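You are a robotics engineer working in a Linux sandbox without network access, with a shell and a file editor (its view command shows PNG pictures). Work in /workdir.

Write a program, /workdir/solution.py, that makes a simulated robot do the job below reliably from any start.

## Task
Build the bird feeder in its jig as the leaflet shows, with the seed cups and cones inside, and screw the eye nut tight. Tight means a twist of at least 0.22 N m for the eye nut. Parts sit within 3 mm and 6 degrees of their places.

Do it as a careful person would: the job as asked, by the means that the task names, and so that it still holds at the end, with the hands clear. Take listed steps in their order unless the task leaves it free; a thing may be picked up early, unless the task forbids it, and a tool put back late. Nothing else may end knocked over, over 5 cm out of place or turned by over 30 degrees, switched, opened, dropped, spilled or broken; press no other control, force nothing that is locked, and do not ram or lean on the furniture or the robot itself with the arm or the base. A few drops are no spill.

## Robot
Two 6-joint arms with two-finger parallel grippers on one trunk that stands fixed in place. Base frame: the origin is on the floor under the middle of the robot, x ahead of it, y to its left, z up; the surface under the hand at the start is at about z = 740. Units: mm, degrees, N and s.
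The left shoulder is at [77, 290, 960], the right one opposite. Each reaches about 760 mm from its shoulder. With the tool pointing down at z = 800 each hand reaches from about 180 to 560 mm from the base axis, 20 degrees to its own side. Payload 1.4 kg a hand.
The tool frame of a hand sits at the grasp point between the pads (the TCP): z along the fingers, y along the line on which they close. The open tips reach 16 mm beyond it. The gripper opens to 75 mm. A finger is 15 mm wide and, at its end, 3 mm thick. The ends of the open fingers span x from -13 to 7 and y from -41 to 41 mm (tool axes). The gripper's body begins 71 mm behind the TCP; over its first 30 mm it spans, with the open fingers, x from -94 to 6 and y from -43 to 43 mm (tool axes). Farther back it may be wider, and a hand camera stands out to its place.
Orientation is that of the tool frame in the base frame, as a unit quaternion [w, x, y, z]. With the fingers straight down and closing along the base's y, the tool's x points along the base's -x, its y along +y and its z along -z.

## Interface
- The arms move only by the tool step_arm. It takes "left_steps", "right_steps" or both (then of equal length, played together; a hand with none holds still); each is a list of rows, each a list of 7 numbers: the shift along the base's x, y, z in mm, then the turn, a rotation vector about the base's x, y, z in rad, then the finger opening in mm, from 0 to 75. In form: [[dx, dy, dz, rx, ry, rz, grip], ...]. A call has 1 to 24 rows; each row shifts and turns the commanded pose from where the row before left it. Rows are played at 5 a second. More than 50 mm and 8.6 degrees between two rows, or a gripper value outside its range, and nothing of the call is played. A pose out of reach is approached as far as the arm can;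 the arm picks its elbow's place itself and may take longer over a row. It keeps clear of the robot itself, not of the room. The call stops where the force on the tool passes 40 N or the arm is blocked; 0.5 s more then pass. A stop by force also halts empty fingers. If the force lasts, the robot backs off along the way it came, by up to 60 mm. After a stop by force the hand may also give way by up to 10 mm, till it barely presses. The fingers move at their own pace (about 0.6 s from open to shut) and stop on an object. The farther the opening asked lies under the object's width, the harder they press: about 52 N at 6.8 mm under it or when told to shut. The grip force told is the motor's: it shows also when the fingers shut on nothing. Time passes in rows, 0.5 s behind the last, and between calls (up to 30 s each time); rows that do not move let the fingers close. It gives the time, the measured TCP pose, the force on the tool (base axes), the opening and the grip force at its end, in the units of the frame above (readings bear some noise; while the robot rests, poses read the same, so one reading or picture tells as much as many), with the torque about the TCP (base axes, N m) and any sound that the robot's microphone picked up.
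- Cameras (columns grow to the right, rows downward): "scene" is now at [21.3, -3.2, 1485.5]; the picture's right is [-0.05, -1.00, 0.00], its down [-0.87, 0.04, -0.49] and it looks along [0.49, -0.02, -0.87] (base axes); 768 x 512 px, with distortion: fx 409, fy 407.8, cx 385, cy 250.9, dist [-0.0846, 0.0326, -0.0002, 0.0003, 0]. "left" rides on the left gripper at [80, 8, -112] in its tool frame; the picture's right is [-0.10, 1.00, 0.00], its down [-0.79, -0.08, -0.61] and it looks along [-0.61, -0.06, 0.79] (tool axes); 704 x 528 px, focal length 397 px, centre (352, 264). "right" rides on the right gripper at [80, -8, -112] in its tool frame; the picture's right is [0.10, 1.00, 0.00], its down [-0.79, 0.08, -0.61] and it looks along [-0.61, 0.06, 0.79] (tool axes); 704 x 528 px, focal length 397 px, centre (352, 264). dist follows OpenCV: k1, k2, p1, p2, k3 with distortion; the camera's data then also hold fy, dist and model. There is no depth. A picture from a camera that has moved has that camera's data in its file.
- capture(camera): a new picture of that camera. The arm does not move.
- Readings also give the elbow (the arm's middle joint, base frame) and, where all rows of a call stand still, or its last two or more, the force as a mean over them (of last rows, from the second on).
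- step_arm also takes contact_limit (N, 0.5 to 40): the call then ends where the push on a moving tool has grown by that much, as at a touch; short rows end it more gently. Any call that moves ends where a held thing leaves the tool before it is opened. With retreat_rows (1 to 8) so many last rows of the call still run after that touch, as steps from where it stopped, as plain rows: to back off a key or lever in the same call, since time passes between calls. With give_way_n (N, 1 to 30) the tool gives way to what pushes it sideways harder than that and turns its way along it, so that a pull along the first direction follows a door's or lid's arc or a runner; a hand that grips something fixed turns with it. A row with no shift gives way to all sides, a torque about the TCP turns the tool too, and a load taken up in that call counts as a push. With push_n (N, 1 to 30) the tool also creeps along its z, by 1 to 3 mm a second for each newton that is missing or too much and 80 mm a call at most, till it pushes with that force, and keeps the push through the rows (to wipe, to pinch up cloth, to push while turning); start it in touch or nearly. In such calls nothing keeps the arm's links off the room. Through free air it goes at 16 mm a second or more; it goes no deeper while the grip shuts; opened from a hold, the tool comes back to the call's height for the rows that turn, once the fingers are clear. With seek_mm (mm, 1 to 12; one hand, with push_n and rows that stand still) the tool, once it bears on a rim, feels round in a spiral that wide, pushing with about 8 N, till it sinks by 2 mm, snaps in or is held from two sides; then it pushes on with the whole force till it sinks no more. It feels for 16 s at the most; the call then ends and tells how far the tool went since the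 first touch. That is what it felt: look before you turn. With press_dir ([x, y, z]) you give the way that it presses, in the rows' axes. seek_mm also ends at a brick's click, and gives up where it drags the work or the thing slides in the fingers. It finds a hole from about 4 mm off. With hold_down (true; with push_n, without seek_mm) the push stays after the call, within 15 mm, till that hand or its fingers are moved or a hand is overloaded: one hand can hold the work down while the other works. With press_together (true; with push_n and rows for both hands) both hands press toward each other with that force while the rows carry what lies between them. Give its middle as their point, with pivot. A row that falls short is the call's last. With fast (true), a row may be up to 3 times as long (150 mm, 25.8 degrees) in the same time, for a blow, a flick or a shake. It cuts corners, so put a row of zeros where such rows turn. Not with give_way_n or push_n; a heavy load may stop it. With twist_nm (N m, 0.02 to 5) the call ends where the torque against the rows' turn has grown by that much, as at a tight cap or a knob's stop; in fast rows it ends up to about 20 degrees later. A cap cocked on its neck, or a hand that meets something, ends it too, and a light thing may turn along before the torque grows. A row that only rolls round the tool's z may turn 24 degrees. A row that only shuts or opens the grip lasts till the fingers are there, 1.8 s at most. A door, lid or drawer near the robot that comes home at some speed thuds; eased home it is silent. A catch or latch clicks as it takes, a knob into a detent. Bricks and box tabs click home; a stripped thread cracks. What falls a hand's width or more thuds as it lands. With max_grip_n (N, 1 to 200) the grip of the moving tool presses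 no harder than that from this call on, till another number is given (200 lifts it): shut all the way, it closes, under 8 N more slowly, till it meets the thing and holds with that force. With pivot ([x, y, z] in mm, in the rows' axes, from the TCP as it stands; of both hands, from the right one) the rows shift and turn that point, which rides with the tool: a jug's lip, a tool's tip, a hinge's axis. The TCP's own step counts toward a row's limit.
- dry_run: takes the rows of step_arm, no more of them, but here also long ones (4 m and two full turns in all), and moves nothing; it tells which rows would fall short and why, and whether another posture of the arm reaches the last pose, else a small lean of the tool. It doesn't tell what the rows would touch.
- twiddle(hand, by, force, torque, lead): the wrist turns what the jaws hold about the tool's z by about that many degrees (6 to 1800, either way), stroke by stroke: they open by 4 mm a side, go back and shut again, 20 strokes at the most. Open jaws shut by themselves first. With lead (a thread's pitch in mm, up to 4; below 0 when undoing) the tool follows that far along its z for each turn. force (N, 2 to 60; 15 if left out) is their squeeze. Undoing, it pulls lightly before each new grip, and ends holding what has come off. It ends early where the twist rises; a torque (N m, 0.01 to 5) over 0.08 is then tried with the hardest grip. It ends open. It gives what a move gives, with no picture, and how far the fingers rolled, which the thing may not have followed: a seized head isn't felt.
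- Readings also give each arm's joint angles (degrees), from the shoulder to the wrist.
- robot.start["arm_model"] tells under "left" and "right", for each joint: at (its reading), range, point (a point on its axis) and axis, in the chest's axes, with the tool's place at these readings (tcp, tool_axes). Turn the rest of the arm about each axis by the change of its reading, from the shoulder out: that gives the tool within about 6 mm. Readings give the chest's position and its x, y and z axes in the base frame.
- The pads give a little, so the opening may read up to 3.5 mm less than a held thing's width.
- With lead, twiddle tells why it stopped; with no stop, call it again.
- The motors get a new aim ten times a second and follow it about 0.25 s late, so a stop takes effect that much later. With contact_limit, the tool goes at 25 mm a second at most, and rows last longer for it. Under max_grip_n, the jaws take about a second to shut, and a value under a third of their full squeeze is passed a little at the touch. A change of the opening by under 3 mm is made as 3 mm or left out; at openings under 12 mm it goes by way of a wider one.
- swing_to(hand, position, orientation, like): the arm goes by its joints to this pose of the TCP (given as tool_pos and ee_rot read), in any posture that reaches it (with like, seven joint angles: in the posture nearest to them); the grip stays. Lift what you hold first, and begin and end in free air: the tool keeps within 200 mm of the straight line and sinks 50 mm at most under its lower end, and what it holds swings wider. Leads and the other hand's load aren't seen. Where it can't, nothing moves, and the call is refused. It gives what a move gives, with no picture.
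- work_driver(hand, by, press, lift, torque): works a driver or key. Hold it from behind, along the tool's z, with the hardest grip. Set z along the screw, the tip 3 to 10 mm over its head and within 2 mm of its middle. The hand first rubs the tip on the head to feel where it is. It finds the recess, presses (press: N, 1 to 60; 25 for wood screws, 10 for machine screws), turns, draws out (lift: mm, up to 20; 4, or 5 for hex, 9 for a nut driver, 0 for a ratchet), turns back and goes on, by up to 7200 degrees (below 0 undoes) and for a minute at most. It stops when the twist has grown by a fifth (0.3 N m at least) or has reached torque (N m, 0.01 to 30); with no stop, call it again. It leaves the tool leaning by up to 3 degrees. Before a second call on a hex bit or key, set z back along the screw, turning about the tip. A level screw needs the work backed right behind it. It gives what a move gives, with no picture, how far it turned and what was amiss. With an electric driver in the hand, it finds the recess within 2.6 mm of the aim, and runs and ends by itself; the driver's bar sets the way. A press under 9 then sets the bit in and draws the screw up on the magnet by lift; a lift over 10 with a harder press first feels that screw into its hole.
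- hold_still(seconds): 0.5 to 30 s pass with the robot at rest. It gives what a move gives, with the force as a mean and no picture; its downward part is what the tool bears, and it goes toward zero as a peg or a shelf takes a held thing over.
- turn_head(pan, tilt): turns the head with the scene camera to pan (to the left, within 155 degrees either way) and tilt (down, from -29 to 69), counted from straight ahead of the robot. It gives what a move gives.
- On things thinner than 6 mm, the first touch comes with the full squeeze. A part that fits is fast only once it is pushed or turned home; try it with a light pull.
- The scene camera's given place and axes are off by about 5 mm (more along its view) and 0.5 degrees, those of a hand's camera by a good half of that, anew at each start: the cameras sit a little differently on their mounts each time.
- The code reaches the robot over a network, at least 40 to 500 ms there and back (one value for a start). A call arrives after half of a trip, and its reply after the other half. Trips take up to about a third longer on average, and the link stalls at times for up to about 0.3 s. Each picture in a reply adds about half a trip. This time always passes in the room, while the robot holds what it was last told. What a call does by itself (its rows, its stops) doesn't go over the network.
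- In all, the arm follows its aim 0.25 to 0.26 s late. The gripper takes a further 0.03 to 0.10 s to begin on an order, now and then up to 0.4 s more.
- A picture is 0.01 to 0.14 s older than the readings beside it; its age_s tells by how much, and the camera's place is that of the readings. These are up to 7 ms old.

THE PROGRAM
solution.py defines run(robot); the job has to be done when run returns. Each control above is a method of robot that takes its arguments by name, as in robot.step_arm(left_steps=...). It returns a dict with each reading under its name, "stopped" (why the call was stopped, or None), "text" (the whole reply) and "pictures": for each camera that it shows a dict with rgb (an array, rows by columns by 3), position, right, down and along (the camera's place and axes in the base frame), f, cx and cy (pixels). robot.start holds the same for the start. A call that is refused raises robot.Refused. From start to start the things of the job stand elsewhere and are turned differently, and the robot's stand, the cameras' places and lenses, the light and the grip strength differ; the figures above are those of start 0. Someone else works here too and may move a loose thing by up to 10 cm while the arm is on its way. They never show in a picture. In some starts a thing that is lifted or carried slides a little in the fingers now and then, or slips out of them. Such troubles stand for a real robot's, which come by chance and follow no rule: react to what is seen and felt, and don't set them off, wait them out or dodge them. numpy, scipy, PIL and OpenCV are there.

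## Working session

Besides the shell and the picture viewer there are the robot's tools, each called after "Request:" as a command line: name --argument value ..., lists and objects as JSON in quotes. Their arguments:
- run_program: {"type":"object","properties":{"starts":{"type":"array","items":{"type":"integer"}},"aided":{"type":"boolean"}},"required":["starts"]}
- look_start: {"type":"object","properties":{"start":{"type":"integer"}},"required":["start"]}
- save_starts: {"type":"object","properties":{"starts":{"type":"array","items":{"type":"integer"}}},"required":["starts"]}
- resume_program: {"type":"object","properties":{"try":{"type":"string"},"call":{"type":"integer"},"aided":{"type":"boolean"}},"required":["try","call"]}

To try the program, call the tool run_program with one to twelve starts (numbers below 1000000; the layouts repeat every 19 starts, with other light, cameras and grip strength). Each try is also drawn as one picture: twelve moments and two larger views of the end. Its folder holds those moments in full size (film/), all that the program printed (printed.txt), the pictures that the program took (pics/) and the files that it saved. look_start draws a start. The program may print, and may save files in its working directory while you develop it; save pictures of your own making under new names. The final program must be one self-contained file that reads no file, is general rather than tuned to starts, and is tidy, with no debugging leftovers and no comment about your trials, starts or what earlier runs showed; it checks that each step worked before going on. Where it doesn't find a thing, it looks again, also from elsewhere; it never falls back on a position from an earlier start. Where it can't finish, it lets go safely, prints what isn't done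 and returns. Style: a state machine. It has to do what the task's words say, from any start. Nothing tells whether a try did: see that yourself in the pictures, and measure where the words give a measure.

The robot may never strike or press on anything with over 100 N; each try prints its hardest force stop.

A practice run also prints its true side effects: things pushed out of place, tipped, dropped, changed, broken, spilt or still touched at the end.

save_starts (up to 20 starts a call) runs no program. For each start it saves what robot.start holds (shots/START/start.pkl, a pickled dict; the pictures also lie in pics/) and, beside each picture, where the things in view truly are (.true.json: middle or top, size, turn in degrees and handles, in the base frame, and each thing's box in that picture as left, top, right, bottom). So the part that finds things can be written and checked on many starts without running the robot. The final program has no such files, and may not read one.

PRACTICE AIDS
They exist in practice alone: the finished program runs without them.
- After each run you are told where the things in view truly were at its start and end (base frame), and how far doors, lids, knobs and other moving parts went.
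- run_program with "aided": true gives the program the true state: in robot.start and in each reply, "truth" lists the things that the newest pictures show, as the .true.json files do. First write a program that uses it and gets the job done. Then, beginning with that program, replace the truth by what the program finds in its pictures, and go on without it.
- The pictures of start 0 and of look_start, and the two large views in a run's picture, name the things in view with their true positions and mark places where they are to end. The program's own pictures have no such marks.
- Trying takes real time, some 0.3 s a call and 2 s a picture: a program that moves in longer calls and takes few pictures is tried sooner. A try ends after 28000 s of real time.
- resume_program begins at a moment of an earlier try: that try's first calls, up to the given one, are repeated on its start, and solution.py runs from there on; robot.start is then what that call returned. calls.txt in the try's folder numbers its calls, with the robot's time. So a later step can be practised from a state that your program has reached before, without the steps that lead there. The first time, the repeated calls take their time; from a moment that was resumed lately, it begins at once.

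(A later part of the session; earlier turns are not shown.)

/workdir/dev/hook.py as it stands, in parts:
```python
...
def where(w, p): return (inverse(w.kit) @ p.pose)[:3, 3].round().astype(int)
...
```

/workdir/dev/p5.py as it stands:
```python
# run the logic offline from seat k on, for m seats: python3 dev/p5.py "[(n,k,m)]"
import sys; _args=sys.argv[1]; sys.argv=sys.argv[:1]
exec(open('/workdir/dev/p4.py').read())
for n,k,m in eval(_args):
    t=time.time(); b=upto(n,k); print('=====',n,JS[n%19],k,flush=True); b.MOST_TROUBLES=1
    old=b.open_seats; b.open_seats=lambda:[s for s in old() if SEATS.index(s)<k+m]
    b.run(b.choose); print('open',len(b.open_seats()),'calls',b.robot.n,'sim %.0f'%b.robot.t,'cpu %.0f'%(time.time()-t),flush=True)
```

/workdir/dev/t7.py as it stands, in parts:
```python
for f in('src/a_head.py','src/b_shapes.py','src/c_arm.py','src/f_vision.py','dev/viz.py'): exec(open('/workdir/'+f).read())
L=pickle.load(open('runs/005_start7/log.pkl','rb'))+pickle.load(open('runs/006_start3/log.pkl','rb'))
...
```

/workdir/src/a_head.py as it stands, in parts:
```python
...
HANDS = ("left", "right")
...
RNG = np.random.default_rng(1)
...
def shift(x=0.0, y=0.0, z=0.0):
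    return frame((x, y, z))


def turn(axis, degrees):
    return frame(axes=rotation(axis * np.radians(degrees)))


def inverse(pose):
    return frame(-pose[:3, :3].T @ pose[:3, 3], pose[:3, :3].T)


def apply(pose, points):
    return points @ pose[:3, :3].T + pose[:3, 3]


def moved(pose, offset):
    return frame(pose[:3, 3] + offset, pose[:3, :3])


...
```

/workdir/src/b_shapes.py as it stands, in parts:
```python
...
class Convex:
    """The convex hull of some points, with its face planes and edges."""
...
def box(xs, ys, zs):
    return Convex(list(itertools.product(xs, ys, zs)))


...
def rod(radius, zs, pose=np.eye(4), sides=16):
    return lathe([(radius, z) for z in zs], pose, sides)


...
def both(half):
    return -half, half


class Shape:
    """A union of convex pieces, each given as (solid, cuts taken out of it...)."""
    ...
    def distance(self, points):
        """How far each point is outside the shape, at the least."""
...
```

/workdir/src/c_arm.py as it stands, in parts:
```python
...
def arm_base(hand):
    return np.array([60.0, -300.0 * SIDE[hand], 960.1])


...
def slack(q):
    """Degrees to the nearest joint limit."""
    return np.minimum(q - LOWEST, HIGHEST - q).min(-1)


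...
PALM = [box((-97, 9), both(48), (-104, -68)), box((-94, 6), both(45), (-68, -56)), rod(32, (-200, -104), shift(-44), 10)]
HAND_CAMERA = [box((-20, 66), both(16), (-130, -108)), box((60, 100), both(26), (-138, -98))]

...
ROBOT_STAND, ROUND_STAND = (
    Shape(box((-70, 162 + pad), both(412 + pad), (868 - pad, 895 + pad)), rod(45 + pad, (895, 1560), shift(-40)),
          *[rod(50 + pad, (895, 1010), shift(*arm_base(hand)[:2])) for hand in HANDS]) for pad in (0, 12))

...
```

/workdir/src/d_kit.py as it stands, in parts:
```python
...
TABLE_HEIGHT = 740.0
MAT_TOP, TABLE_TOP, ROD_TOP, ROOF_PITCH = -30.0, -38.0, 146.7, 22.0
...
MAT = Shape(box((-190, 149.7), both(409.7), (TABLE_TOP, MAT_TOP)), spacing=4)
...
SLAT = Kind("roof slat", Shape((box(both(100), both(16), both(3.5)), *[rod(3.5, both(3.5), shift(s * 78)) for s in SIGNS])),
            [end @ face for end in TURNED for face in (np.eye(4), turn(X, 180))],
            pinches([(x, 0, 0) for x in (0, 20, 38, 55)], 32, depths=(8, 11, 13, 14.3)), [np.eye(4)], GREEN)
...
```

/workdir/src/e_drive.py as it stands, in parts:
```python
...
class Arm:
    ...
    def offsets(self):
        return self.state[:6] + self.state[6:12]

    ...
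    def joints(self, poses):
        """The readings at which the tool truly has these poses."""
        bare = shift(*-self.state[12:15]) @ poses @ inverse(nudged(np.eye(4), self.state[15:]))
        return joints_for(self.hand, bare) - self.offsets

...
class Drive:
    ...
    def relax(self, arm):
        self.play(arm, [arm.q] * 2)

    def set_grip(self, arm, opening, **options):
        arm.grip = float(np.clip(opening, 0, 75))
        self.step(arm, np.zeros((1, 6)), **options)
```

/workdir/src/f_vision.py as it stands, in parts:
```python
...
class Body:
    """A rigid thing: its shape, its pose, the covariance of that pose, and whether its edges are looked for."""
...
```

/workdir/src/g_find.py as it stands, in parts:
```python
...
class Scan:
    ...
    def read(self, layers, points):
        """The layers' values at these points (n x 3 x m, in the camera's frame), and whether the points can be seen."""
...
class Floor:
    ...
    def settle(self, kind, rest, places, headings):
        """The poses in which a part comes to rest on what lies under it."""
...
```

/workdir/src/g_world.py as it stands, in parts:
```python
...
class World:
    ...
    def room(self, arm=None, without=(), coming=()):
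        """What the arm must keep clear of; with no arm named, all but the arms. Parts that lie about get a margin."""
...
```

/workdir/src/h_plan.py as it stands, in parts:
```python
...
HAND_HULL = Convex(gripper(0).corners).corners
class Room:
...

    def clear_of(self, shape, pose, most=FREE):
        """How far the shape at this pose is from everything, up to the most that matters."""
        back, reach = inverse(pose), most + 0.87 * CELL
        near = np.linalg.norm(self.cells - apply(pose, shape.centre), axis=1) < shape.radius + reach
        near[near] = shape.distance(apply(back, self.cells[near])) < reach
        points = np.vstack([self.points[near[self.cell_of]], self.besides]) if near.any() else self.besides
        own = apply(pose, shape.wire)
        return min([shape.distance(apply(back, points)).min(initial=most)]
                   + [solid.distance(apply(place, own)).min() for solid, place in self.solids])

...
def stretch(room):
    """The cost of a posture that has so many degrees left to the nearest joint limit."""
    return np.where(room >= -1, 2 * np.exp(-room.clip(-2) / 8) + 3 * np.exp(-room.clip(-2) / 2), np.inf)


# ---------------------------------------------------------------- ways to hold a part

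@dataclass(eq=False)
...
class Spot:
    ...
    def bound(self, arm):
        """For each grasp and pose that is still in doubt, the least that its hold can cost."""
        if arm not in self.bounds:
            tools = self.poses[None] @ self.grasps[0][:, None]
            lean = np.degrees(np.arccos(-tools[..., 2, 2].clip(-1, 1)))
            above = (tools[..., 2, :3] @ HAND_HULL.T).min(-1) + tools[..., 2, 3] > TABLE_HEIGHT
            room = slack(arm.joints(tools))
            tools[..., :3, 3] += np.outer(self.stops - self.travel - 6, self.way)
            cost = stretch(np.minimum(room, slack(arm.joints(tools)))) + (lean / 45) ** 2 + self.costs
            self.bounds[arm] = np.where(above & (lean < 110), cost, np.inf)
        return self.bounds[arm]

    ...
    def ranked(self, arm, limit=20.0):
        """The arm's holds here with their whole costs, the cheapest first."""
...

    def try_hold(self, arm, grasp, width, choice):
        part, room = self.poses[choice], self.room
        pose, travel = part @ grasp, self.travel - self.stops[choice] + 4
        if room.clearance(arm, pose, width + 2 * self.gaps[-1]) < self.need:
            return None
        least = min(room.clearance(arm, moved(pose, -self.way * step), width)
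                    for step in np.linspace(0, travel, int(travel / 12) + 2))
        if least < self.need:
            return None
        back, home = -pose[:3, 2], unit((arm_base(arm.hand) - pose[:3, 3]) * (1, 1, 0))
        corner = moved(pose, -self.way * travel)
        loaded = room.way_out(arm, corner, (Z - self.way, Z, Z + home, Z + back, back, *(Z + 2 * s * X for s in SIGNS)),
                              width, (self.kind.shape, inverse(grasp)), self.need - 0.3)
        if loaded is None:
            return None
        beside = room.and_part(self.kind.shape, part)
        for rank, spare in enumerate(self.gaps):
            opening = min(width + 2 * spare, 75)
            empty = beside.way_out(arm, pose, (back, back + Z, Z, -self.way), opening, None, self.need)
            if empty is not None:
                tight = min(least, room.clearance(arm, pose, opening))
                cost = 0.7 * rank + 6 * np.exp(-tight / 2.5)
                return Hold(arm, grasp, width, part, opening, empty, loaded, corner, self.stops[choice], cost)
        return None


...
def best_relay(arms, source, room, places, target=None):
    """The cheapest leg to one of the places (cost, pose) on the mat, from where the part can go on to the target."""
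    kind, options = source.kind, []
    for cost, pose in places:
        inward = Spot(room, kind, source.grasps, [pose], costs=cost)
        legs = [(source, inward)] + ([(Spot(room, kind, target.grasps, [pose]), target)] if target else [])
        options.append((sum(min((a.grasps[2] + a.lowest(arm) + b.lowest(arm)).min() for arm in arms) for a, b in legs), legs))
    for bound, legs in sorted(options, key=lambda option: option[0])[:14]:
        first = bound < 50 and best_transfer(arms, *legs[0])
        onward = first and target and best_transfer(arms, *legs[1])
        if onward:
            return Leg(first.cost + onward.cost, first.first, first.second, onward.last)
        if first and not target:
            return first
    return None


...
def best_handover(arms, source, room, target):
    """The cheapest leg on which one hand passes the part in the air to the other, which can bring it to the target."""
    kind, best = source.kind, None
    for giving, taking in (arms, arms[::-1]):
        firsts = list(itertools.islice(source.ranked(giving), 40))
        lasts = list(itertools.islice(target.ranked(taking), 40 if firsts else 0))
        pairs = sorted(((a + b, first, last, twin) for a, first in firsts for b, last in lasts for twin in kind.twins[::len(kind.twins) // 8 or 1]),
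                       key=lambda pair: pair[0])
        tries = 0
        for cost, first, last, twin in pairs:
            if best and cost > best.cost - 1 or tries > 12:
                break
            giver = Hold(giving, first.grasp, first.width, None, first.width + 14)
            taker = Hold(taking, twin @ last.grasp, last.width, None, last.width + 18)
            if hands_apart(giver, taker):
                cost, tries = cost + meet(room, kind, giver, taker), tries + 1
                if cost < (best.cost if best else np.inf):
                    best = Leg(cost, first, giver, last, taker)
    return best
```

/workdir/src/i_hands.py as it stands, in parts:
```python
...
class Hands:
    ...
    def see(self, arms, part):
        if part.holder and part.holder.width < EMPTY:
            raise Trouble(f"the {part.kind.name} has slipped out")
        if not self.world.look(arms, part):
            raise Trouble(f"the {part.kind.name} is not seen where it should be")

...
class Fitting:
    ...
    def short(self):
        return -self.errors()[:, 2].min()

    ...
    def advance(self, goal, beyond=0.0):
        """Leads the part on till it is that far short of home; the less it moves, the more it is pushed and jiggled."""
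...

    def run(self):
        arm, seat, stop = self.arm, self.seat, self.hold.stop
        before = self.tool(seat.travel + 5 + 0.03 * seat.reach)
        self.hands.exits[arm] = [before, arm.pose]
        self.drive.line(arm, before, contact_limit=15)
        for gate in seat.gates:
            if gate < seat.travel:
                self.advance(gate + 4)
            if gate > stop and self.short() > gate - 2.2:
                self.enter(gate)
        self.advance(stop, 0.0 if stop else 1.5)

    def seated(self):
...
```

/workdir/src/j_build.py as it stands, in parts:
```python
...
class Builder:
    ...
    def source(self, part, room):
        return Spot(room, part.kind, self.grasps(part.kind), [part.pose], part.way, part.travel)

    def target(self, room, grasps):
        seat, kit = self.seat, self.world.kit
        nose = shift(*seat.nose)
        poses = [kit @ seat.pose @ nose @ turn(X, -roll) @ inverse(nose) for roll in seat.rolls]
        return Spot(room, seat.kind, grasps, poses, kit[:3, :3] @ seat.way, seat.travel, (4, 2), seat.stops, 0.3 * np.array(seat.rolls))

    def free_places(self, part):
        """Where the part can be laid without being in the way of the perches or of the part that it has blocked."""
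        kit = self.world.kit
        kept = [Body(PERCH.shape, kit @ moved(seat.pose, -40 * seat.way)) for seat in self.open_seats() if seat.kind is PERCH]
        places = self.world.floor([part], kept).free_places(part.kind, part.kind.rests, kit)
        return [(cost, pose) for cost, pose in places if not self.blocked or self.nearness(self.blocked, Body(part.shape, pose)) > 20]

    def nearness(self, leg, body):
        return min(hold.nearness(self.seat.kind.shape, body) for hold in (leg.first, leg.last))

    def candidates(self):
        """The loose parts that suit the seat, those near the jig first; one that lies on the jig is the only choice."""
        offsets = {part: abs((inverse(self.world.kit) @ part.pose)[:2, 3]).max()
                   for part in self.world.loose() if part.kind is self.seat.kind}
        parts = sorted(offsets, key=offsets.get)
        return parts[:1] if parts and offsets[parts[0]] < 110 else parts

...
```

View /workdir/pics/z.png

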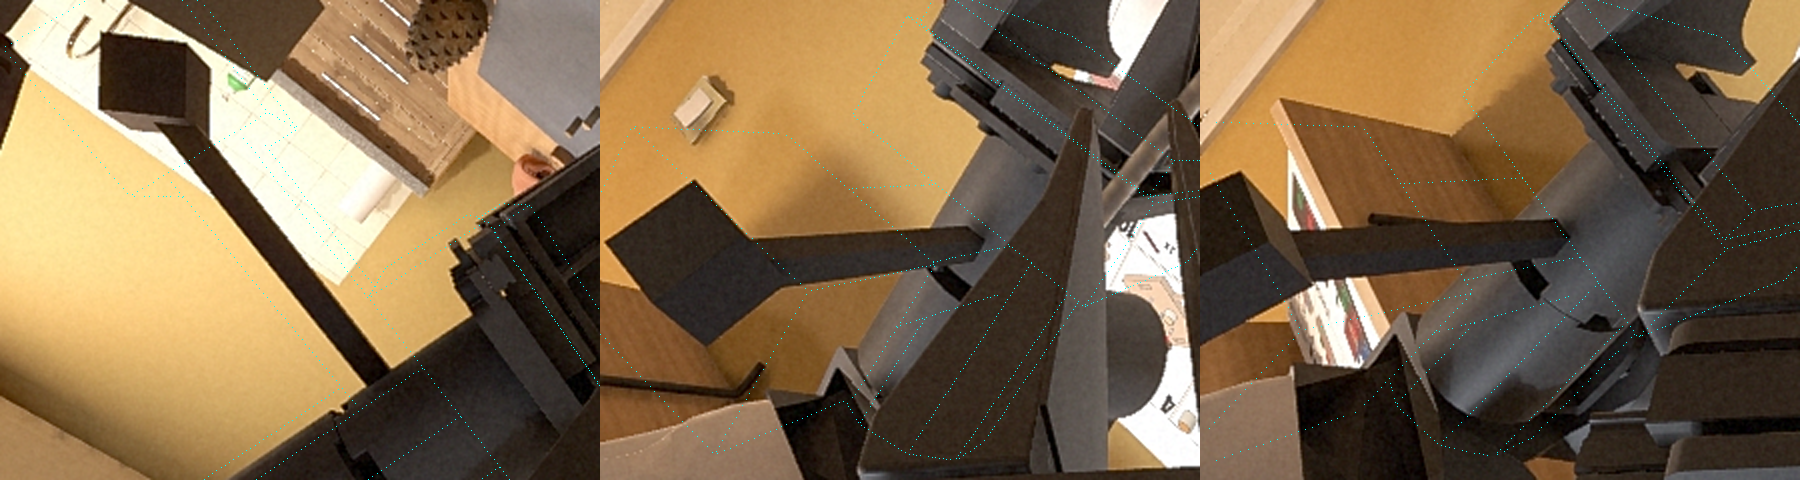

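```bash
cd /workdir && python3 - <<'E'
p='src/c_arm.py'; s=open(p).read()
s=s.replace("""HAND_CAMERA = [box((-20, 66), both(16), (-130, -108)), box((60, 100), both(26), (-138, -98))]""",
"""HAND_CAMERA = [box((-20, 80), both(14), (-129, -114)),
               Convex(apply(shift(80, 0, -112) @ turn(Y, -38), box(both(14), both(23), (-24, 2)).corners))]""")
s=s.replace("""    Shape(box((-70, 162 + pad), both(412 + pad), (868 - pad, 895 + pad)), rod(45 + pad, (895, 1560), shift(-40)),
          *[rod(50 + pad, (895, 1010), shift(*arm_base(hand)[:2])) for hand in HANDS]) for pad in (0, 12))""",
"""    Shape(box((-70, 166 + pad), both(425 + pad), (760, 860 + pad / 2)), rod(45 + pad, (860, 1560), shift(-40)),
          *[rod(50 + pad, (860, 1010), shift(*arm_base(hand)[:2])) for hand in HANDS]) for pad in (0, 14))""")
open(p,'w').write(s)
p='src/j_build.py'; s=open(p).read()
s=s.replace('''        """The loose parts that suit the seat, those near the jig first; one that lies on the jig is the only choice."""''',
'''        """The loose parts that suit the seat, the nearest to the jig first.

        That one is the only choice if it lies on the jig, or is a slat, which the growing roof would shut in.
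        """''')
s=s.replace("""        return parts[:1] if parts and offsets[parts[0]] < 110 else parts""",
"""        return parts[:1] if parts and (offsets[parts[0]] < 110 or parts[0].kind is SLAT and self.troubles < 3) else parts""")
s=s.replace("""        return [(cost, pose) for cost, pose in places if not self.blocked or self.nearness(self.blocked, Body(part.shape, pose)) > 20]""",
"""        return [(cost + self.rounds * RNG.random(), pose) for cost, pose in places
                if not self.blocked or self.nearness(self.blocked, Body(part.shape, pose)) > 20]""")
open(p,'w').write(s)
p='src/i_hands.py'; s=open(p).read()
s=s.replace("""        self.advance(stop, 0.0 if stop else 1.5)
""","""        if stop and abs(self.way[2]) < 0.5:
            self.advance(stop)
            self.regrip()
            stop = 0
        self.advance(stop, 0.0 if stop else 1.5)
""")
s=s.replace("""    def run(self):
        arm, seat, stop""","""    def regrip(self):
        \"\"\"Takes a part that is partly in farther back, so that the hand can push it the rest of the way.\"\"\"
        arm, part = self.arm, self.part
        self.drive.relax(arm)
        self.drive.set_grip(arm, self.hold.opening)
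        self.drive.settle(arm, moved(arm.pose, -self.way * self.short()), 4)
        self.drive.set_grip(arm, 0)
        part.in_hand = inverse(arm.pose) @ part.pose
        self.hands.see(self.eyes, part)

    def run(self):
        arm, seat, stop""")
open(p,'w').write(s)
E
grep -n "short()" src/i_hands.py | head -20; export OMP_NUM_THREADS=1; (timeout 570 python3 dev/p5.py "[(12,13,4),(5,13,4),(4,13,4),(7,13,4),(1,13,4)]" > /tmp/a.txt 2>&1 &) ; timeout 400 python3 dev/p5.py "[(5,0,4),(7,0,4),(10,0,4)]" 2>&1 | grep -v "is in\|-- fit" | cut -c1-170; sleep 30;  grep -v "is in" /tmp/a.txt| cut -c1-170
```

```text
203:                self.drive.settle(self.arm, self.tool(gate + 2.5, offset), int(abs(self.short() - gate - 2.5) / 3) + 2)
209:            if self.short() < gate - 1.5:
212:                if self.short() < gate - 2.2:
219:        while push < 15 and self.short() > goal + 1.2:
220:            short = self.short()
225:            if short - self.short() < 0.5 * min(step, short - goal):
228:            self.drive.glide(self.arm, self.tool(self.short()))
235:        self.drive.settle(arm, moved(arm.pose, -self.way * self.short()), 4)
248:            if gate > stop and self.short() > gate - 2.2:
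264:        if self.short() > 2.4 or np.linalg.norm(middles[0] - middles[1]) > 3.2 or gap(part.pose, self.home)[1] > 6:
===== 5 (395, 75) 0
   == take perch [-128  142  -17] for 0 call 4 cost 21.5 left g [ -0.8   0.  -14.9] z [-0.1 -0.  -1. ] [-0.   0.1 -1. ] stop 0 sl 22 RELAY 12s
   -- set_down perch [-127  142   10] for 0 call 11 cost 18.7 left g [ 0.8  0.  14.9] z [-0.1 -0.  -1. ] [-0.   0.1 -1. ] stop 0 sl 22 RELAY 10s
   == take perch [-160 -165  -27] for 0 call 19 cost 22.5 right g [  2.8  -0.  -14.9] z [-0.   0.1 -1. ] [-0.  -0.1 -1. ] stop 0 sl 25 RELAY 12s
   -- set_down perch [-160 -165   31] for 0 call 28 cost 18.8 right g [ 2.8 -0.  14.9] z [-0.   0.1 -1. ] [-0.   0.1 -1. ] stop 0 sl 17 RELAY 9s
   == take perch [-160 -165  -27] for 0 call 36 cost 24.2 right g [ 2.8  0.  14.9] z [-0.   0.1 -1. ] [-0.  -0.1 -1. ] stop 0 sl 47 RELAY 11s
   -- set_down perch [-160 -165   31] for 0 call 43 cost 12.9 right g [ 2.8  0.  14.9] z [-0.   0.1 -1. ] [-0.1 -0.  -1. ] stop 0 sl 45 RELAY 9s
   == take perch [-145 -135  -27] for 0 call 51 cost 18.6 right g [ -0.8   0.  -14.9] z [-0.1 -0.  -1. ] [-0.1 -0.  -1. ] stop 0 sl 46 RELAY 12s
   -- set_down perch [-145 -135    1] for 0 call 58 cost 20.8 right g [ 0.8  0.  14.9] z [-0.1 -0.  -1. ] [-0.   0.1 -1. ] stop 0 sl 16 RELAY 9s
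   == take perch [-160 -165  -27] for 0 call 66 cost 16.5 left g [ -0.8   0.  -14.9] z [-0.   0.1 -1. ] [ 0.  -0.1 -1. ] stop 0 sl 40 RELAY 13s
   -- set_down perch [-160 -165   33] for 0 call 75 cost 18.7 left g [ 0.8  0.  14.9] z [-0.   0.1 -1. ] [-0.   0.1 -1. ] stop 0 sl 22 RELAY 9s
   == take perch [-160 -165  -27] for 0 call 83 cost 16.3 left g [-0.8 -0.  14.9] z [-0.   0.1 -1. ] [-0.  -0.1 -1. ] stop 0 sl 48 RELAY 12s
   -- set_down perch [-160 -165   33] for 0 call 90 cost 10.7 left g [ 0.8 -0.  14.9] z [-0.   0.1 -1. ] [ 0.  -0.1 -1. ] stop 0 sl 35 RELAY 3s
   == take perch [-100  375  -27] for 0 call 99 cost 7.3 left g [  4.6  -0.  -14.6] z [-0.1  0.2 -1. ] [ 0.3 -0.  -1. ] stop 0 sl 39  3s
   == take perch [-128  184  -17] for 1 call 117 cost 5.7 left g [ 1.8 -0.  15. ] z [ 0.1 -0.  -1. ] [ 0.1 -0.  -1. ] stop 0 sl 33  1s
   == take perch [-128  226  -17] for 2 call 136 cost 6.7 left g [ 17.7   0.  -14. ] z [ 0. -0. -1.] [ 0. -0. -1.] stop 8 sl 45  2s
   == take cone [-157   51  -29] for 3 call 161 cost 2.5 right g [-0.2  0.  26.1] z [-0.2  0.1 -1. ] [-0.2  0.  -1. ] stop 0 sl 28 BLOCKER 4s
   -- set_down cone [-157   51   -1] for 3 call 170 cost 2.1 right g [ 0.1  0.2 26.1] z [-0.2  0.1 -1. ] [-0.2 -0.  -1. ] stop 0 sl 28 BLOCKER 1s
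   == take perch [-128  268  -17] for 3 call 178 cost 11.3 left g [  8.8   0.  -15. ] z [ 0.1 -0.  -1. ] [ 0.1 -0.  -1. ] stop 13 sl 42  1s
open 0 calls 200 sim 435 cpu 188
===== 7 (395, -25) 0
   == take perch [-128  142  -17] for 0 call 4 cost 5.8 right g [ 1.8 -0.  15. ] z [ 0.1 -0.  -1. ] [ 0.1 -0.  -1. ] stop 0 sl 28  4s
   == take perch [-128  184  -17] for 1 call 23 cost 14.4 right g [  4.7   0.  -14. ] z [ 0. -0. -1.] [-0.  0. -1.] stop 0 sl 30 RELAY 17s
   -- set_down perch [-128  184   12] for 1 call 31 cost 11.2 right g [-4.7  0.  14. ] z [ 0.  0. -1.] [-0. -0. -1.] stop 0 sl 30 RELAY 3s
   == take perch [ 125 -375  -27] for 1 call 40 cost 10.7 right g [-2.4  0.  14.6] z [-0.  -0.3 -1. ] [ 0.3  0.  -1. ] stop 0 sl 26  6s
   == take perch [-128  226  -17] for 2 call 58 cost 5.0 left g [ 23.7   0.  -14. ] z [ 0. -0. -1.] [ 0. -0. -1.] stop 0 sl 32  1s
   == take perch [-128  268  -17] for 3 call 77 cost 8.9 left g [ 8.8 -0.  15. ] z [ 0.1 -0.  -1. ] [ 0.1 -0.  -1. ] stop 13 sl 48  1s
open 0 calls 98 sim 233 cpu 49
===== 10 (395, 25) 0
   == take perch [-128  142  -17] for 0 call 4 cost 11.4 right g [ 2.9  0.  13.8] z [-0.2  0.  -1. ] [ 0.2  0.  -1. ] stop 0 sl 28  8s
   == take perch [-128  184  -17] for 1 call 24 cost 5.8 left g [ 1.8 -0.  15. ] z [ 0.1 -0.  -1. ] [ 0.1 -0.  -1. ] stop 0 sl 28  3s
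   == take perch [-128  226  -17] for 2 call 44 cost 4.7 left g [ 23.7   0.  -14. ] z [ 0. -0. -1.] [ 0. -0. -1.] stop 0 sl 39  1s
   == take perch [-128  268  -17] for 3 call 64 cost 10.4 left g [ 8.8 -0.  15. ] z [ 0.1 -0.  -1. ] [ 0.1 -0.  -1. ] stop 13 sl 51  1s
open 0 calls 86 sim 221 cpu 25
===== 12 (445, -125) 13
   == take roof slat [ 40 142 -18] for 13 call 4 cost 16.8 right g [33.2  0.  -6.5] z [ 0.5 -0.  -0.9] [-0.2  0.5 -0.9] stop 0.0 sl 7  5s
   -- fit roof slat [ 40 142  71] for 13 call 11 cost 9.4 right g [33.2 -0.   6.5] z [ 0.5  0.  -0.9] [-0.2  0.5 -0.9] stop 0.0 sl 7  0s
   FAKE: out of reach [ 19.11  62.11  31.98  86.01  58.75 -67.44]
   FAKE: out of reach [ 19.11  62.11  31.98  86.01  58.75 -67.44]
   == take roof slat [ 40 202 -18] for 14 call 21 cost 13.2 right g [28.9 -0.  11.2] z [ 0.6 -0.  -0.8] [-0.1  0.6 -0.8] stop 6.2 sl 13  1s
   -- fit roof slat [ 40 202  10] for 14 call 30 cost 10.1 right g [-28.9  -0.   11.2] z [ 0.6  0.  -0.8] [-0.1  0.6 -0.8] stop 6.2 sl 13  0s
   FAKE: out of reach [  9.23  43.64  53.79  86.76  48.33 -78.27]
   FAKE: out of reach [  9.23  43.64  53.79  86.76  48.33 -78.27]
   == take roof slat [ 40 262 -18] for 15 call 40 cost 5.2 left g [40.1 -0.  14.1] z [ 0.2 -0.  -1. ] [ 0.4 -0.2 -0.9] stop 0.0 sl 33  3s
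   -- fit roof slat [ 40 262  10] for 15 call 47 cost 2.6 left g [-40.1   0.   14.1] z [ 0.2 -0.  -1. ] [ 0.4 -0.2 -0.9] stop 0.0 sl 33  0s
   == take roof slat [ 40 322 -18] for 16 call 58 cost 9.6 left g [ 37.6   0.  -14.3] z [ 0.  0. -1.] [ 0.4 -0.  -0.9] stop 6.2 sl 20  1s
   -- fit roof slat [ 40 322  10] for 16 call 65 cost 6.9 left g [-37.6   0.   14.3] z [ 0. -0. -1.] [ 0.4 -0.  -0.9] stop 6.2 sl 20  0s
open 0 calls 75 sim 186 cpu 22
===== 5 (395, 75) 13
   == take roof slat [ 40 142 -18] for 13 call 4 cost 9.2 left g [32.2  0.  -9.4] z [ 0.5 -0.  -0.9] [-0.2 -0.5 -0.8] stop 0.0 sl 11  2s
   -- fit roof slat [ 40 142  70] for 13 call 11 cost 3.6 left g [32.2 -0.   9.4] z [ 0.5 -0.  -0.9] [-0.2 -0.5 -0.8] stop 0.0 sl 11  0s
   FAKE: out of reach [ 25.72  57.72  36.55  86.22  55.83 -60.61]
   FAKE: out of reach [ 25.72  57.72  36.55  86.22  55.83 -60.61]
   == take roof slat [ 40 202 -18] for 14 call 21 cost 11.5 left g [40.1 -0.  14.1] z [ 0.2 -0.  -1. ] [-0.2 -0.2 -1. ] stop 6.2 sl 7  1s
   -- fit roof slat [ 41 202   9] for 14 call 29 cost 8.9 left g [-40.1   0.   14.1] z [ 0.2 -0.  -1. ] [-0.2 -0.2 -1. ] stop 6.2 sl 7  0s
   FAKE: out of reach [ 25.84  48.01  51.09  86.99  75.71 -64.53]
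   FAKE: out of reach [ 25.84  48.01  51.09  86.99  75.71 -64.53]
   == take roof slat [ 40 262 -18] for 15 call 39 cost 4.9 left g [ 17.9  -0.  -14.1] z [ 0.2 -0.  -1. ] [ 0.4 -0.2 -0.9] stop 0.0 sl 53  5s
   -- fit roof slat [ 40 262   9] for 15 call 46 cost 2.8 left g [17.9  0.  14.1] z [ 0.2  0.  -1. ] [ 0.4 -0.2 -0.9] stop 0.0 sl 53  0s
   == take roof slat [ 40 322 -18] for 16 call 58 cost 8.2 left g [ -0.4   0.  -14.3] z [ 0.  0. -1.] [ 0.4 -0.  -0.9] stop 6.2 sl 46  1s
   -- fit roof slat [ 40 322  10] for 16 call 65 cost 6.7 left g [ 0.4 -0.  14.3] z [ 0.  0. -1.] [ 0.4  0.  -0.9] stop 6.2 sl 46  0s
open 0 calls 73 sim 178 cpu 23
===== 4 (495, -125) 13
   == take roof slat [ 40 142 -18] for 13 call 4 cost 14.5 left g [31.2  0.  12.6] z [ 0.5  0.  -0.9] [-0.2 -1.   0. ] stop 0.0 sl 27 HANDOVER 5s
   -- hand_over roof slat [ 39 143  66] for 13 call 11 cost 9.3 left g [31.2  0.  12.6] z [ 0.5  0.  -0.9] [-0.2 -1.   0. ] stop 0.0 sl 27 HANDOVER 3s
   -- fit roof slat [-108  -25  265] for 13 call 26 cost 6.7 right g [-30.6   0.   -3.2] z [ 0.6  0.8 -0.2] [-0.1  0.9 -0.5] stop 0.0 sl 17  0s
   == take roof slat [ 40 202 -18] for 14 call 37 cost 20.1 right g [30.7 -0.   9.5] z [ 0.8 -0.  -0.6] [-0.1  0.8 -0.6] stop 6.2 sl 3  0s
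   -- fit roof slat [ 40 202  10] for 14 call 46 cost 16.5 right g [-30.7  -0.    9.5] z [ 0.8  0.  -0.6] [-0.1  0.8 -0.6] stop 6.2 sl 3  0s
   FAKE: out of reach [  5.41  59.43  39.4   86.39  39.8  -81.3 ]
   FAKE: out of reach [  5.41  59.43  39.4   86.39  39.8  -81.3 ]
   FAKE: out of reach [  5.58  59.41  40.    86.42  40.41 -80.68]
   == take roof slat [ 40 262 -18] for 15 call 55 cost 5.6 left g [40.1 -0.  14.1] z [ 0.2 -0.  -1. ] [ 0.4 -0.2 -0.9] stop 0.0 sl 14  3s
   -- fit roof slat [ 40 262  10] for 15 call 62 cost 3.0 left g [-40.1   0.   14.1] z [ 0.2 -0.  -1. ] [ 0.4 -0.2 -0.9] stop 0.0 sl 14  0s
   == take roof slat [ 40 322 -18] for 16 call 74 cost 12.7 left g [ 54.6   0.  -14.3] z [ 0.  0. -1.] [ 0.4 -0.  -0.9] stop 6.2 sl 14  1s
   -- fit roof slat [ 40 322  10] for 16 call 81 cost 7.1 left g [-54.6  -0.   14.3] z [ 0. -0. -1.] [ 0.4 -0.  -0.9] stop 6.2 sl 14  0s
open 0 calls 89 sim 216 cpu 14
===== 7 (395, -25) 13
   == take roof slat [ 40 142 -18] for 13 call 4 cost 8.3 left g [31.3  0.  -4.5] z [ 0.8 -0.  -0.6] [-0.2 -0.8 -0.6] stop 0.0 sl 30  3s
   -- fit roof slat [-11 166  39] for 13 call 12 cost 1.6 left g [31.3  0.   4.5] z [ 0.9 -0.1 -0.4] [-0.2 -0.8 -0.6] stop 0.0 sl 30  0s
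   == take roof slat [ 40 202 -18] for 14 call 22 cost 11.8 left g [ 26.8   0.  -12.6] z [ 0.5  0.  -0.9] [-0.2 -0.5 -0.9] stop 6.2 sl 21  1s
   -- fit roof slat [ 41 202   9] for 14 call 29 cost 9.2 left g [-26.8  -0.   12.6] z [ 0.5 -0.  -0.9] [-0.2 -0.5 -0.9] stop 6.2 sl 21  0s
   == take roof slat [ 40 262 -18] for 15 call 39 cost 4.9 left g [ 17.9  -0.  -14.1] z [ 0.2 -0.  -1. ] [ 0.4 -0.2 -0.9] stop 0.0 sl 44  5s
   -- fit roof slat [ 40 262  10] for 15 call 46 cost 2.8 left g [17.9  0.  14.1] z [ 0.2 -0.  -1. ] [ 0.4 -0.2 -0.9] stop 0.0 sl 44  0s
   == take roof slat [ 40 322 -18] for 16 call 56 cost 8.3 left g [ -0.4   0.  -14.3] z [ 0.  0. -1.] [ 0.4 -0.  -0.9] stop 6.2 sl 35  1s
   -- fit roof slat [ 40 322  10] for 16 call 63 cost 6.7 left g [ 0.4 -0.  14.3] z [ 0. -0. -1.] [ 0.4 -0.  -0.9] stop 6.2 sl 35  0s
open 0 calls 72 sim 175 cpu 20
===== 1 (495, -25) 13
   == take roof slat [ 40 142 -18] for 13 call 3 cost 11.0 left g [33.6  0.  12.3] z [ 0.3  0.  -0.9] [ 0.6 -0.8 -0.1] stop 0.0 sl 18 HANDOVER 3s
   -- hand_over roof slat [ 38 143  67] for 13 call 10 cost 5.9 left g [33.6  0.  12.3] z [ 0.3  0.  -0.9] [ 0.6 -0.8 -0.1] stop 0.0 sl 18 HANDOVER 1s
   -- fit roof slat [-107   76  195] for 13 call 23 cost 3.5 right g [-7.8 -0.  -1.9] z [ 0.8  0.6 -0.2] [-0.1  0.9 -0.3] stop 0.0 sl 11  0s
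   == take roof slat [ 40 202 -18] for 14 call 34 cost 15.6 left g [30.7 -0.   9.5] z [ 0.8 -0.  -0.6] [-0.1 -0.8 -0.6] stop 6.2 sl 14  0s
   -- fit roof slat [ 41 202   9] for 14 call 41 cost 12.0 left g [-30.7   0.    9.5] z [ 0.8 -0.  -0.6] [-0.1 -0.8 -0.6] stop 6.2 sl 14  0s
   == take roof slat [ 40 262 -18] for 15 call 52 cost 4.9 left g [ 17.9  -0.  -14.1] z [ 0.2 -0.  -1. ] [ 0.4 -0.2 -0.9] stop 0.0 sl 35  4s
   -- fit roof slat [ 40 262  10] for 15 call 59 cost 2.9 left g [17.9 -0.  14.1] z [ 0.2 -0.  -1. ] [ 0.4 -0.2 -0.9] stop 0.0 sl 35  0s
   == take roof slat [ 40 322 -18] for 16 call 70 cost 8.6 left g [ -0.4   0.  -14.3] z [ 0.  0. -1.] [ 0.4 -0.  -0.9] stop 6.2 sl 29  1s
   -- fit roof slat [ 40 322  10] for 16 call 77 cost 6.7 left g [ 0.4  0.  14.3] z [ 0. -0. -1.] [ 0.4 -0.  -0.9] stop 6.2 sl 29  0s
open 0 calls 89 sim 222 cpu 14
```

```bash
cd /workdir && python3 - <<'E'
p='src/h_plan.py'; s=open(p).read()
s=s.replace("""            above = (tools[..., 2, :3] @ HAND_HULL.T).min(-1) + tools[..., 2, 3] > TABLE_HEIGHT
""","""            above = (tools[..., 2, :3] @ HAND_HULL.T).min(-1) + tools[..., 2, 3] - self.room.ground(self.poses[0, :3, 3])
""")
s=s.replace("""            cost = stretch(np.minimum(room, slack(arm.joints(tools)))) + (lean / 45) ** 2 + self.costs
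            self.bounds[arm] = np.where(above & (lean < 110), cost, np.inf)""",
"""            cost = stretch(np.minimum(room, slack(arm.joints(tools)))) + (lean / 45) ** 2 + cramp(above) / 2 + self.costs
            self.bounds[arm] = np.where((above > self.need) & (lean < 110), cost, np.inf)""")
s=s.replace("""                cost = 0.7 * rank + 6 * np.exp(-tight / 2.5)
""","""                cost = 0.7 * rank + cramp(tight)
""")
s=s.replace("""# ---------------------------------------------------------------- ways to hold a part
""","""def cramp(room):
    \"\"\"The cost of a hold that leaves the hand so many mm of room.\"\"\"
    return 6 * np.exp(-np.maximum(room, -1) / 2.5)


# ---------------------------------------------------------------- ways to hold a part
""").replace("np.inf)\n\n\ndef cramp","np.inf)\n\n\ndef cramp")
s=s.replace("""    def clear_of(self, shape""","""    def ground(self, place):
        \"\"\"The height of the mat or the table under a place.\"\"\"
        low = np.array([[*place[:2], TABLE_HEIGHT + 1]])
        on_mat = any(solid is MAT and solid.distance(apply(back, low))[0] < 0 for solid, back in self.solids)
        return TABLE_HEIGHT + on_mat * (MAT_TOP - TABLE_TOP)

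    def clear_of(self, shape""")
s=s.replace("""    kind, options = source.kind, []
    for cost, pose in places:""","""    kind, options = source.kind, []
    for spot, arm in itertools.product(filter(None, (source, target)), arms):
        spot.cheapest(arm)
    for cost, pose in places:""")
s=s.replace("""    def try_hold(self""","""    def cheapest(self, arm):
        return list(itertools.islice(self.ranked(arm), 40))

    def try_hold(self""")
s=s.replace("""        firsts = list(itertools.islice(source.ranked(giving), 40))
        lasts = list(itertools.islice(target.ranked(taking), 40 if firsts else 0))
""","""        firsts = source.cheapest(giving)
        lasts = target.cheapest(taking) if firsts else []
""")
open(p,'w').write(s)
E
export OMP_NUM_THREADS=1; (timeout 300 python3 dev/p5.py "[(7,0,4),(17,0,4),(0,0,4)]" > /tmp/a.txt 2>&1 &) ; timeout 300 python3 dev/p5.py "[(5,0,4),(10,0,4)]" 2>&1 | grep -v "is in\|-- fit" | cut -c1-170; sleep 30;  grep -v "is in\|-- fit" /tmp/a.txt| cut -c1-170
```

```text
===== 5 (395, 75) 0
   == take perch [-128  142  -17] for 0 call 4 cost 24.4 left g [ -0.8   0.  -14.9] z [-0.1 -0.  -1. ] [-0.   0.1 -1. ] stop 0 sl 22 RELAY 11s
   -- set_down perch [-127  142   10] for 0 call 11 cost 21.5 left g [ 0.8  0.  14.9] z [-0.1 -0.  -1. ] [-0.   0.1 -1. ] stop 0 sl 22 RELAY 6s
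   == take perch [-160 -165  -27] for 0 call 19 cost 29.7 right g [  2.8  -0.  -14.9] z [-0.   0.1 -1. ] [-0.  -0.1 -1. ] stop 0 sl 47 RELAY 8s
   -- set_down perch [-160 -165   31] for 0 call 28 cost 21.6 right g [ 2.8 -0.  14.9] z [-0.   0.1 -1. ] [-0.   0.1 -1. ] stop 0 sl 17 RELAY 6s
   == take perch [-160 -165  -27] for 0 call 36 cost 28.9 right g [  2.8  -0.  -14.9] z [-0.   0.1 -1. ] [-0.  -0.1 -1. ] stop 0 sl 47 RELAY 8s
   -- set_down perch [-160 -165   31] for 0 call 43 cost 15.7 right g [ 2.8  0.  14.9] z [-0.   0.1 -1. ] [-0.1 -0.  -1. ] stop 0 sl 45 RELAY 6s
   == take perch [-145 -135  -27] for 0 call 51 cost 23.3 right g [ -0.8   0.  -14.9] z [-0.1 -0.  -1. ] [-0.1 -0.  -1. ] stop 0 sl 46 RELAY 8s
   -- set_down perch [-145 -135    1] for 0 call 58 cost 23.6 right g [ 0.8  0.  14.9] z [-0.1 -0.  -1. ] [-0.   0.1 -1. ] stop 0 sl 16 RELAY 6s
   == take perch [-160 -165  -27] for 0 call 66 cost 20.3 left g [ -0.8   0.  -14.9] z [-0.   0.1 -1. ] [ 0.  -0.1 -1. ] stop 0 sl 40 RELAY 8s
   -- set_down perch [-160 -165   33] for 0 call 75 cost 21.5 left g [ 0.8  0.  14.9] z [-0.   0.1 -1. ] [-0.   0.1 -1. ] stop 0 sl 22 RELAY 6s
   == take perch [-160 -165  -27] for 0 call 83 cost 20.1 left g [-0.8 -0.  14.9] z [-0.   0.1 -1. ] [-0.  -0.1 -1. ] stop 0 sl 48 RELAY 8s
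   -- set_down perch [-160 -165   33] for 0 call 90 cost 12.6 left g [ 0.8  0.  14.9] z [-0.   0.1 -1. ] [ 0.  -0.1 -1. ] stop 0 sl 35 RELAY 5s
   == take perch [-100  375  -27] for 0 call 99 cost 9.7 left g [  4.6  -0.  -14.6] z [-0.1  0.2 -1. ] [ 0.3 -0.  -1. ] stop 0 sl 39  1s
   == take perch [-128  184  -17] for 1 call 117 cost 5.7 left g [ 1.8 -0.  15. ] z [ 0.1 -0.  -1. ] [ 0.1 -0.  -1. ] stop 0 sl 33  1s
   == take perch [-128  226  -17] for 2 call 136 cost 6.8 left g [ 17.7   0.  -14. ] z [ 0. -0. -1.] [ 0. -0. -1.] stop 8 sl 45  1s
   == take cone [-157   51  -29] for 3 call 161 cost 2.3 right g [-0.2  0.  26.1] z [-0.2  0.1 -1. ] [-0.2  0.  -1. ] stop 0 sl 28 BLOCKER 5s
   -- set_down cone [-157   51   -1] for 3 call 170 cost 1.0 right g [ 0.1  0.2 26.1] z [-0.2  0.1 -1. ] [-0.2 -0.  -1. ] stop 0 sl 28 BLOCKER 1s
   == take perch [-128  268  -17] for 3 call 178 cost 11.4 left g [  8.8   0.  -15. ] z [ 0.1 -0.  -1. ] [ 0.1 -0.  -1. ] stop 13 sl 42  1s
open 0 calls 200 sim 435 cpu 133
===== 10 (395, 25) 0
   == take perch [-128  142  -17] for 0 call 4 cost 11.4 right g [ 2.9  0.  13.8] z [-0.2  0.  -1. ] [ 0.2  0.  -1. ] stop 0 sl 28  8s
   == take perch [-128  184  -17] for 1 call 24 cost 5.8 left g [ 1.8 -0.  15. ] z [ 0.1 -0.  -1. ] [ 0.1 -0.  -1. ] stop 0 sl 28  2s
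   == take perch [-128  226  -17] for 2 call 44 cost 4.8 left g [ 23.7   0.  -14. ] z [ 0. -0. -1.] [ 0. -0. -1.] stop 0 sl 39  1s
   == take perch [-128  268  -17] for 3 call 64 cost 10.1 left g [ 8.8 -0.  15. ] z [ 0.1 -0.  -1. ] [ 0.1 -0.  -1. ] stop 13 sl 51  1s
open 0 calls 86 sim 220 cpu 24
===== 7 (395, -25) 0
   == take perch [-128  142  -17] for 0 call 4 cost 5.8 right g [ 1.8 -0.  15. ] z [ 0.1 -0.  -1. ] [ 0.1 -0.  -1. ] stop 0 sl 28  4s
   == take perch [-128  184  -17] for 1 call 23 cost 5.9 left g [ -3.4   0.  -14.4] z [-0.3 -0.  -1. ] [ 0.3 -1.  -0.1] stop 0.0 sl 30 HANDOVER 17s
   -- hand_over perch [-127  184   11] for 1 call 30 cost 3.0 left g [ 3.4  0.  14.4] z [-0.3 -0.  -1. ] [ 0.2 -1.   0. ] stop 0.0 sl 34 HANDOVER 8s
   == take perch [-128  226  -17] for 2 call 56 cost 5.0 left g [ 23.7   0.  -14. ] z [ 0. -0. -1.] [ 0. -0. -1.] stop 0 sl 32  1s
   == take perch [-128  268  -17] for 3 call 76 cost 8.9 left g [ 8.8 -0.  15. ] z [ 0.1 -0.  -1. ] [ 0.1 -0.  -1. ] stop 13 sl 48  2s
open 0 calls 97 sim 237 cpu 46
===== 17 (395, 25) 0
   == take perch [-128  142  -17] for 0 call 4 cost 11.4 right g [ 2.9  0.  13.8] z [-0.2  0.  -1. ] [ 0.2  0.  -1. ] stop 0 sl 28  9s
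   == take perch [-128  184  -17] for 1 call 24 cost 5.8 left g [ 1.8 -0.  15. ] z [ 0.1 -0.  -1. ] [ 0.1 -0.  -1. ] stop 0 sl 28  3s
   == take cone [-137  -50  -31] for 2 call 42 cost 2.3 left g [-1.3  0.  26. ] z [-0.  0. -1.] [ 0.  0. -1.] stop 0 sl 24 BLOCKER 6s
   -- set_down cone [-137  -50   -3] for 2 call 49 cost 2.4 left g [ 1.3  0.  26. ] z [-0.  0. -1.] [-0. -0. -1.] stop 0 sl 24 BLOCKER 1s
   == take perch [-128  226  -17] for 2 call 57 cost 4.8 left g [ 23.7   0.  -14. ] z [ 0. -0. -1.] [ 0. -0. -1.] stop 0 sl 39  1s
   == take perch [-128  268  -17] for 3 call 75 cost 10.1 left g [ 8.8 -0.  15. ] z [ 0.1 -0.  -1. ] [ 0.1 -0.  -1. ] stop 13 sl 51  1s
open 0 calls 97 sim 236 cpu 38
   FAKE: out of reach [24.51  8.71 83.66 86.56 89.65 23.58]
   FAKE: out of reach [20.38  8.58 84.18 86.22 90.2  19.49]
===== 0 (445, -75) 0
   == take perch [-128  142  -17] for 0 call 4 cost 4.0 right g [  7.5  -0.  -13.3] z [ 0.3 -0.  -0.9] [ 0.3 -0.  -0.9] stop 0 sl 48  1s
   == take perch [-128  184  -17] for 1 call 23 cost 7.4 right g [ 17.3  -0.  -12.3] z [ 0.5 -0.  -0.9] [ 0.5 -0.  -0.9] stop 0 sl 42  2s
   == take perch [-128  226  -17] for 2 call 42 cost 5.5 left g [14.1 -0.  13.8] z [ 0.2 -0.  -1. ] [ 0.2 -0.  -1. ] stop 0 sl 23  1s
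   == take perch [-128  268  -17] for 3 call 61 cost 5.4 left g [14.1 -0.  13.8] z [ 0.2 -0.  -1. ] [ 0.2 -0.  -1. ] stop 0 sl 42  1s
open 0 calls 78 sim 194 cpu 8
```

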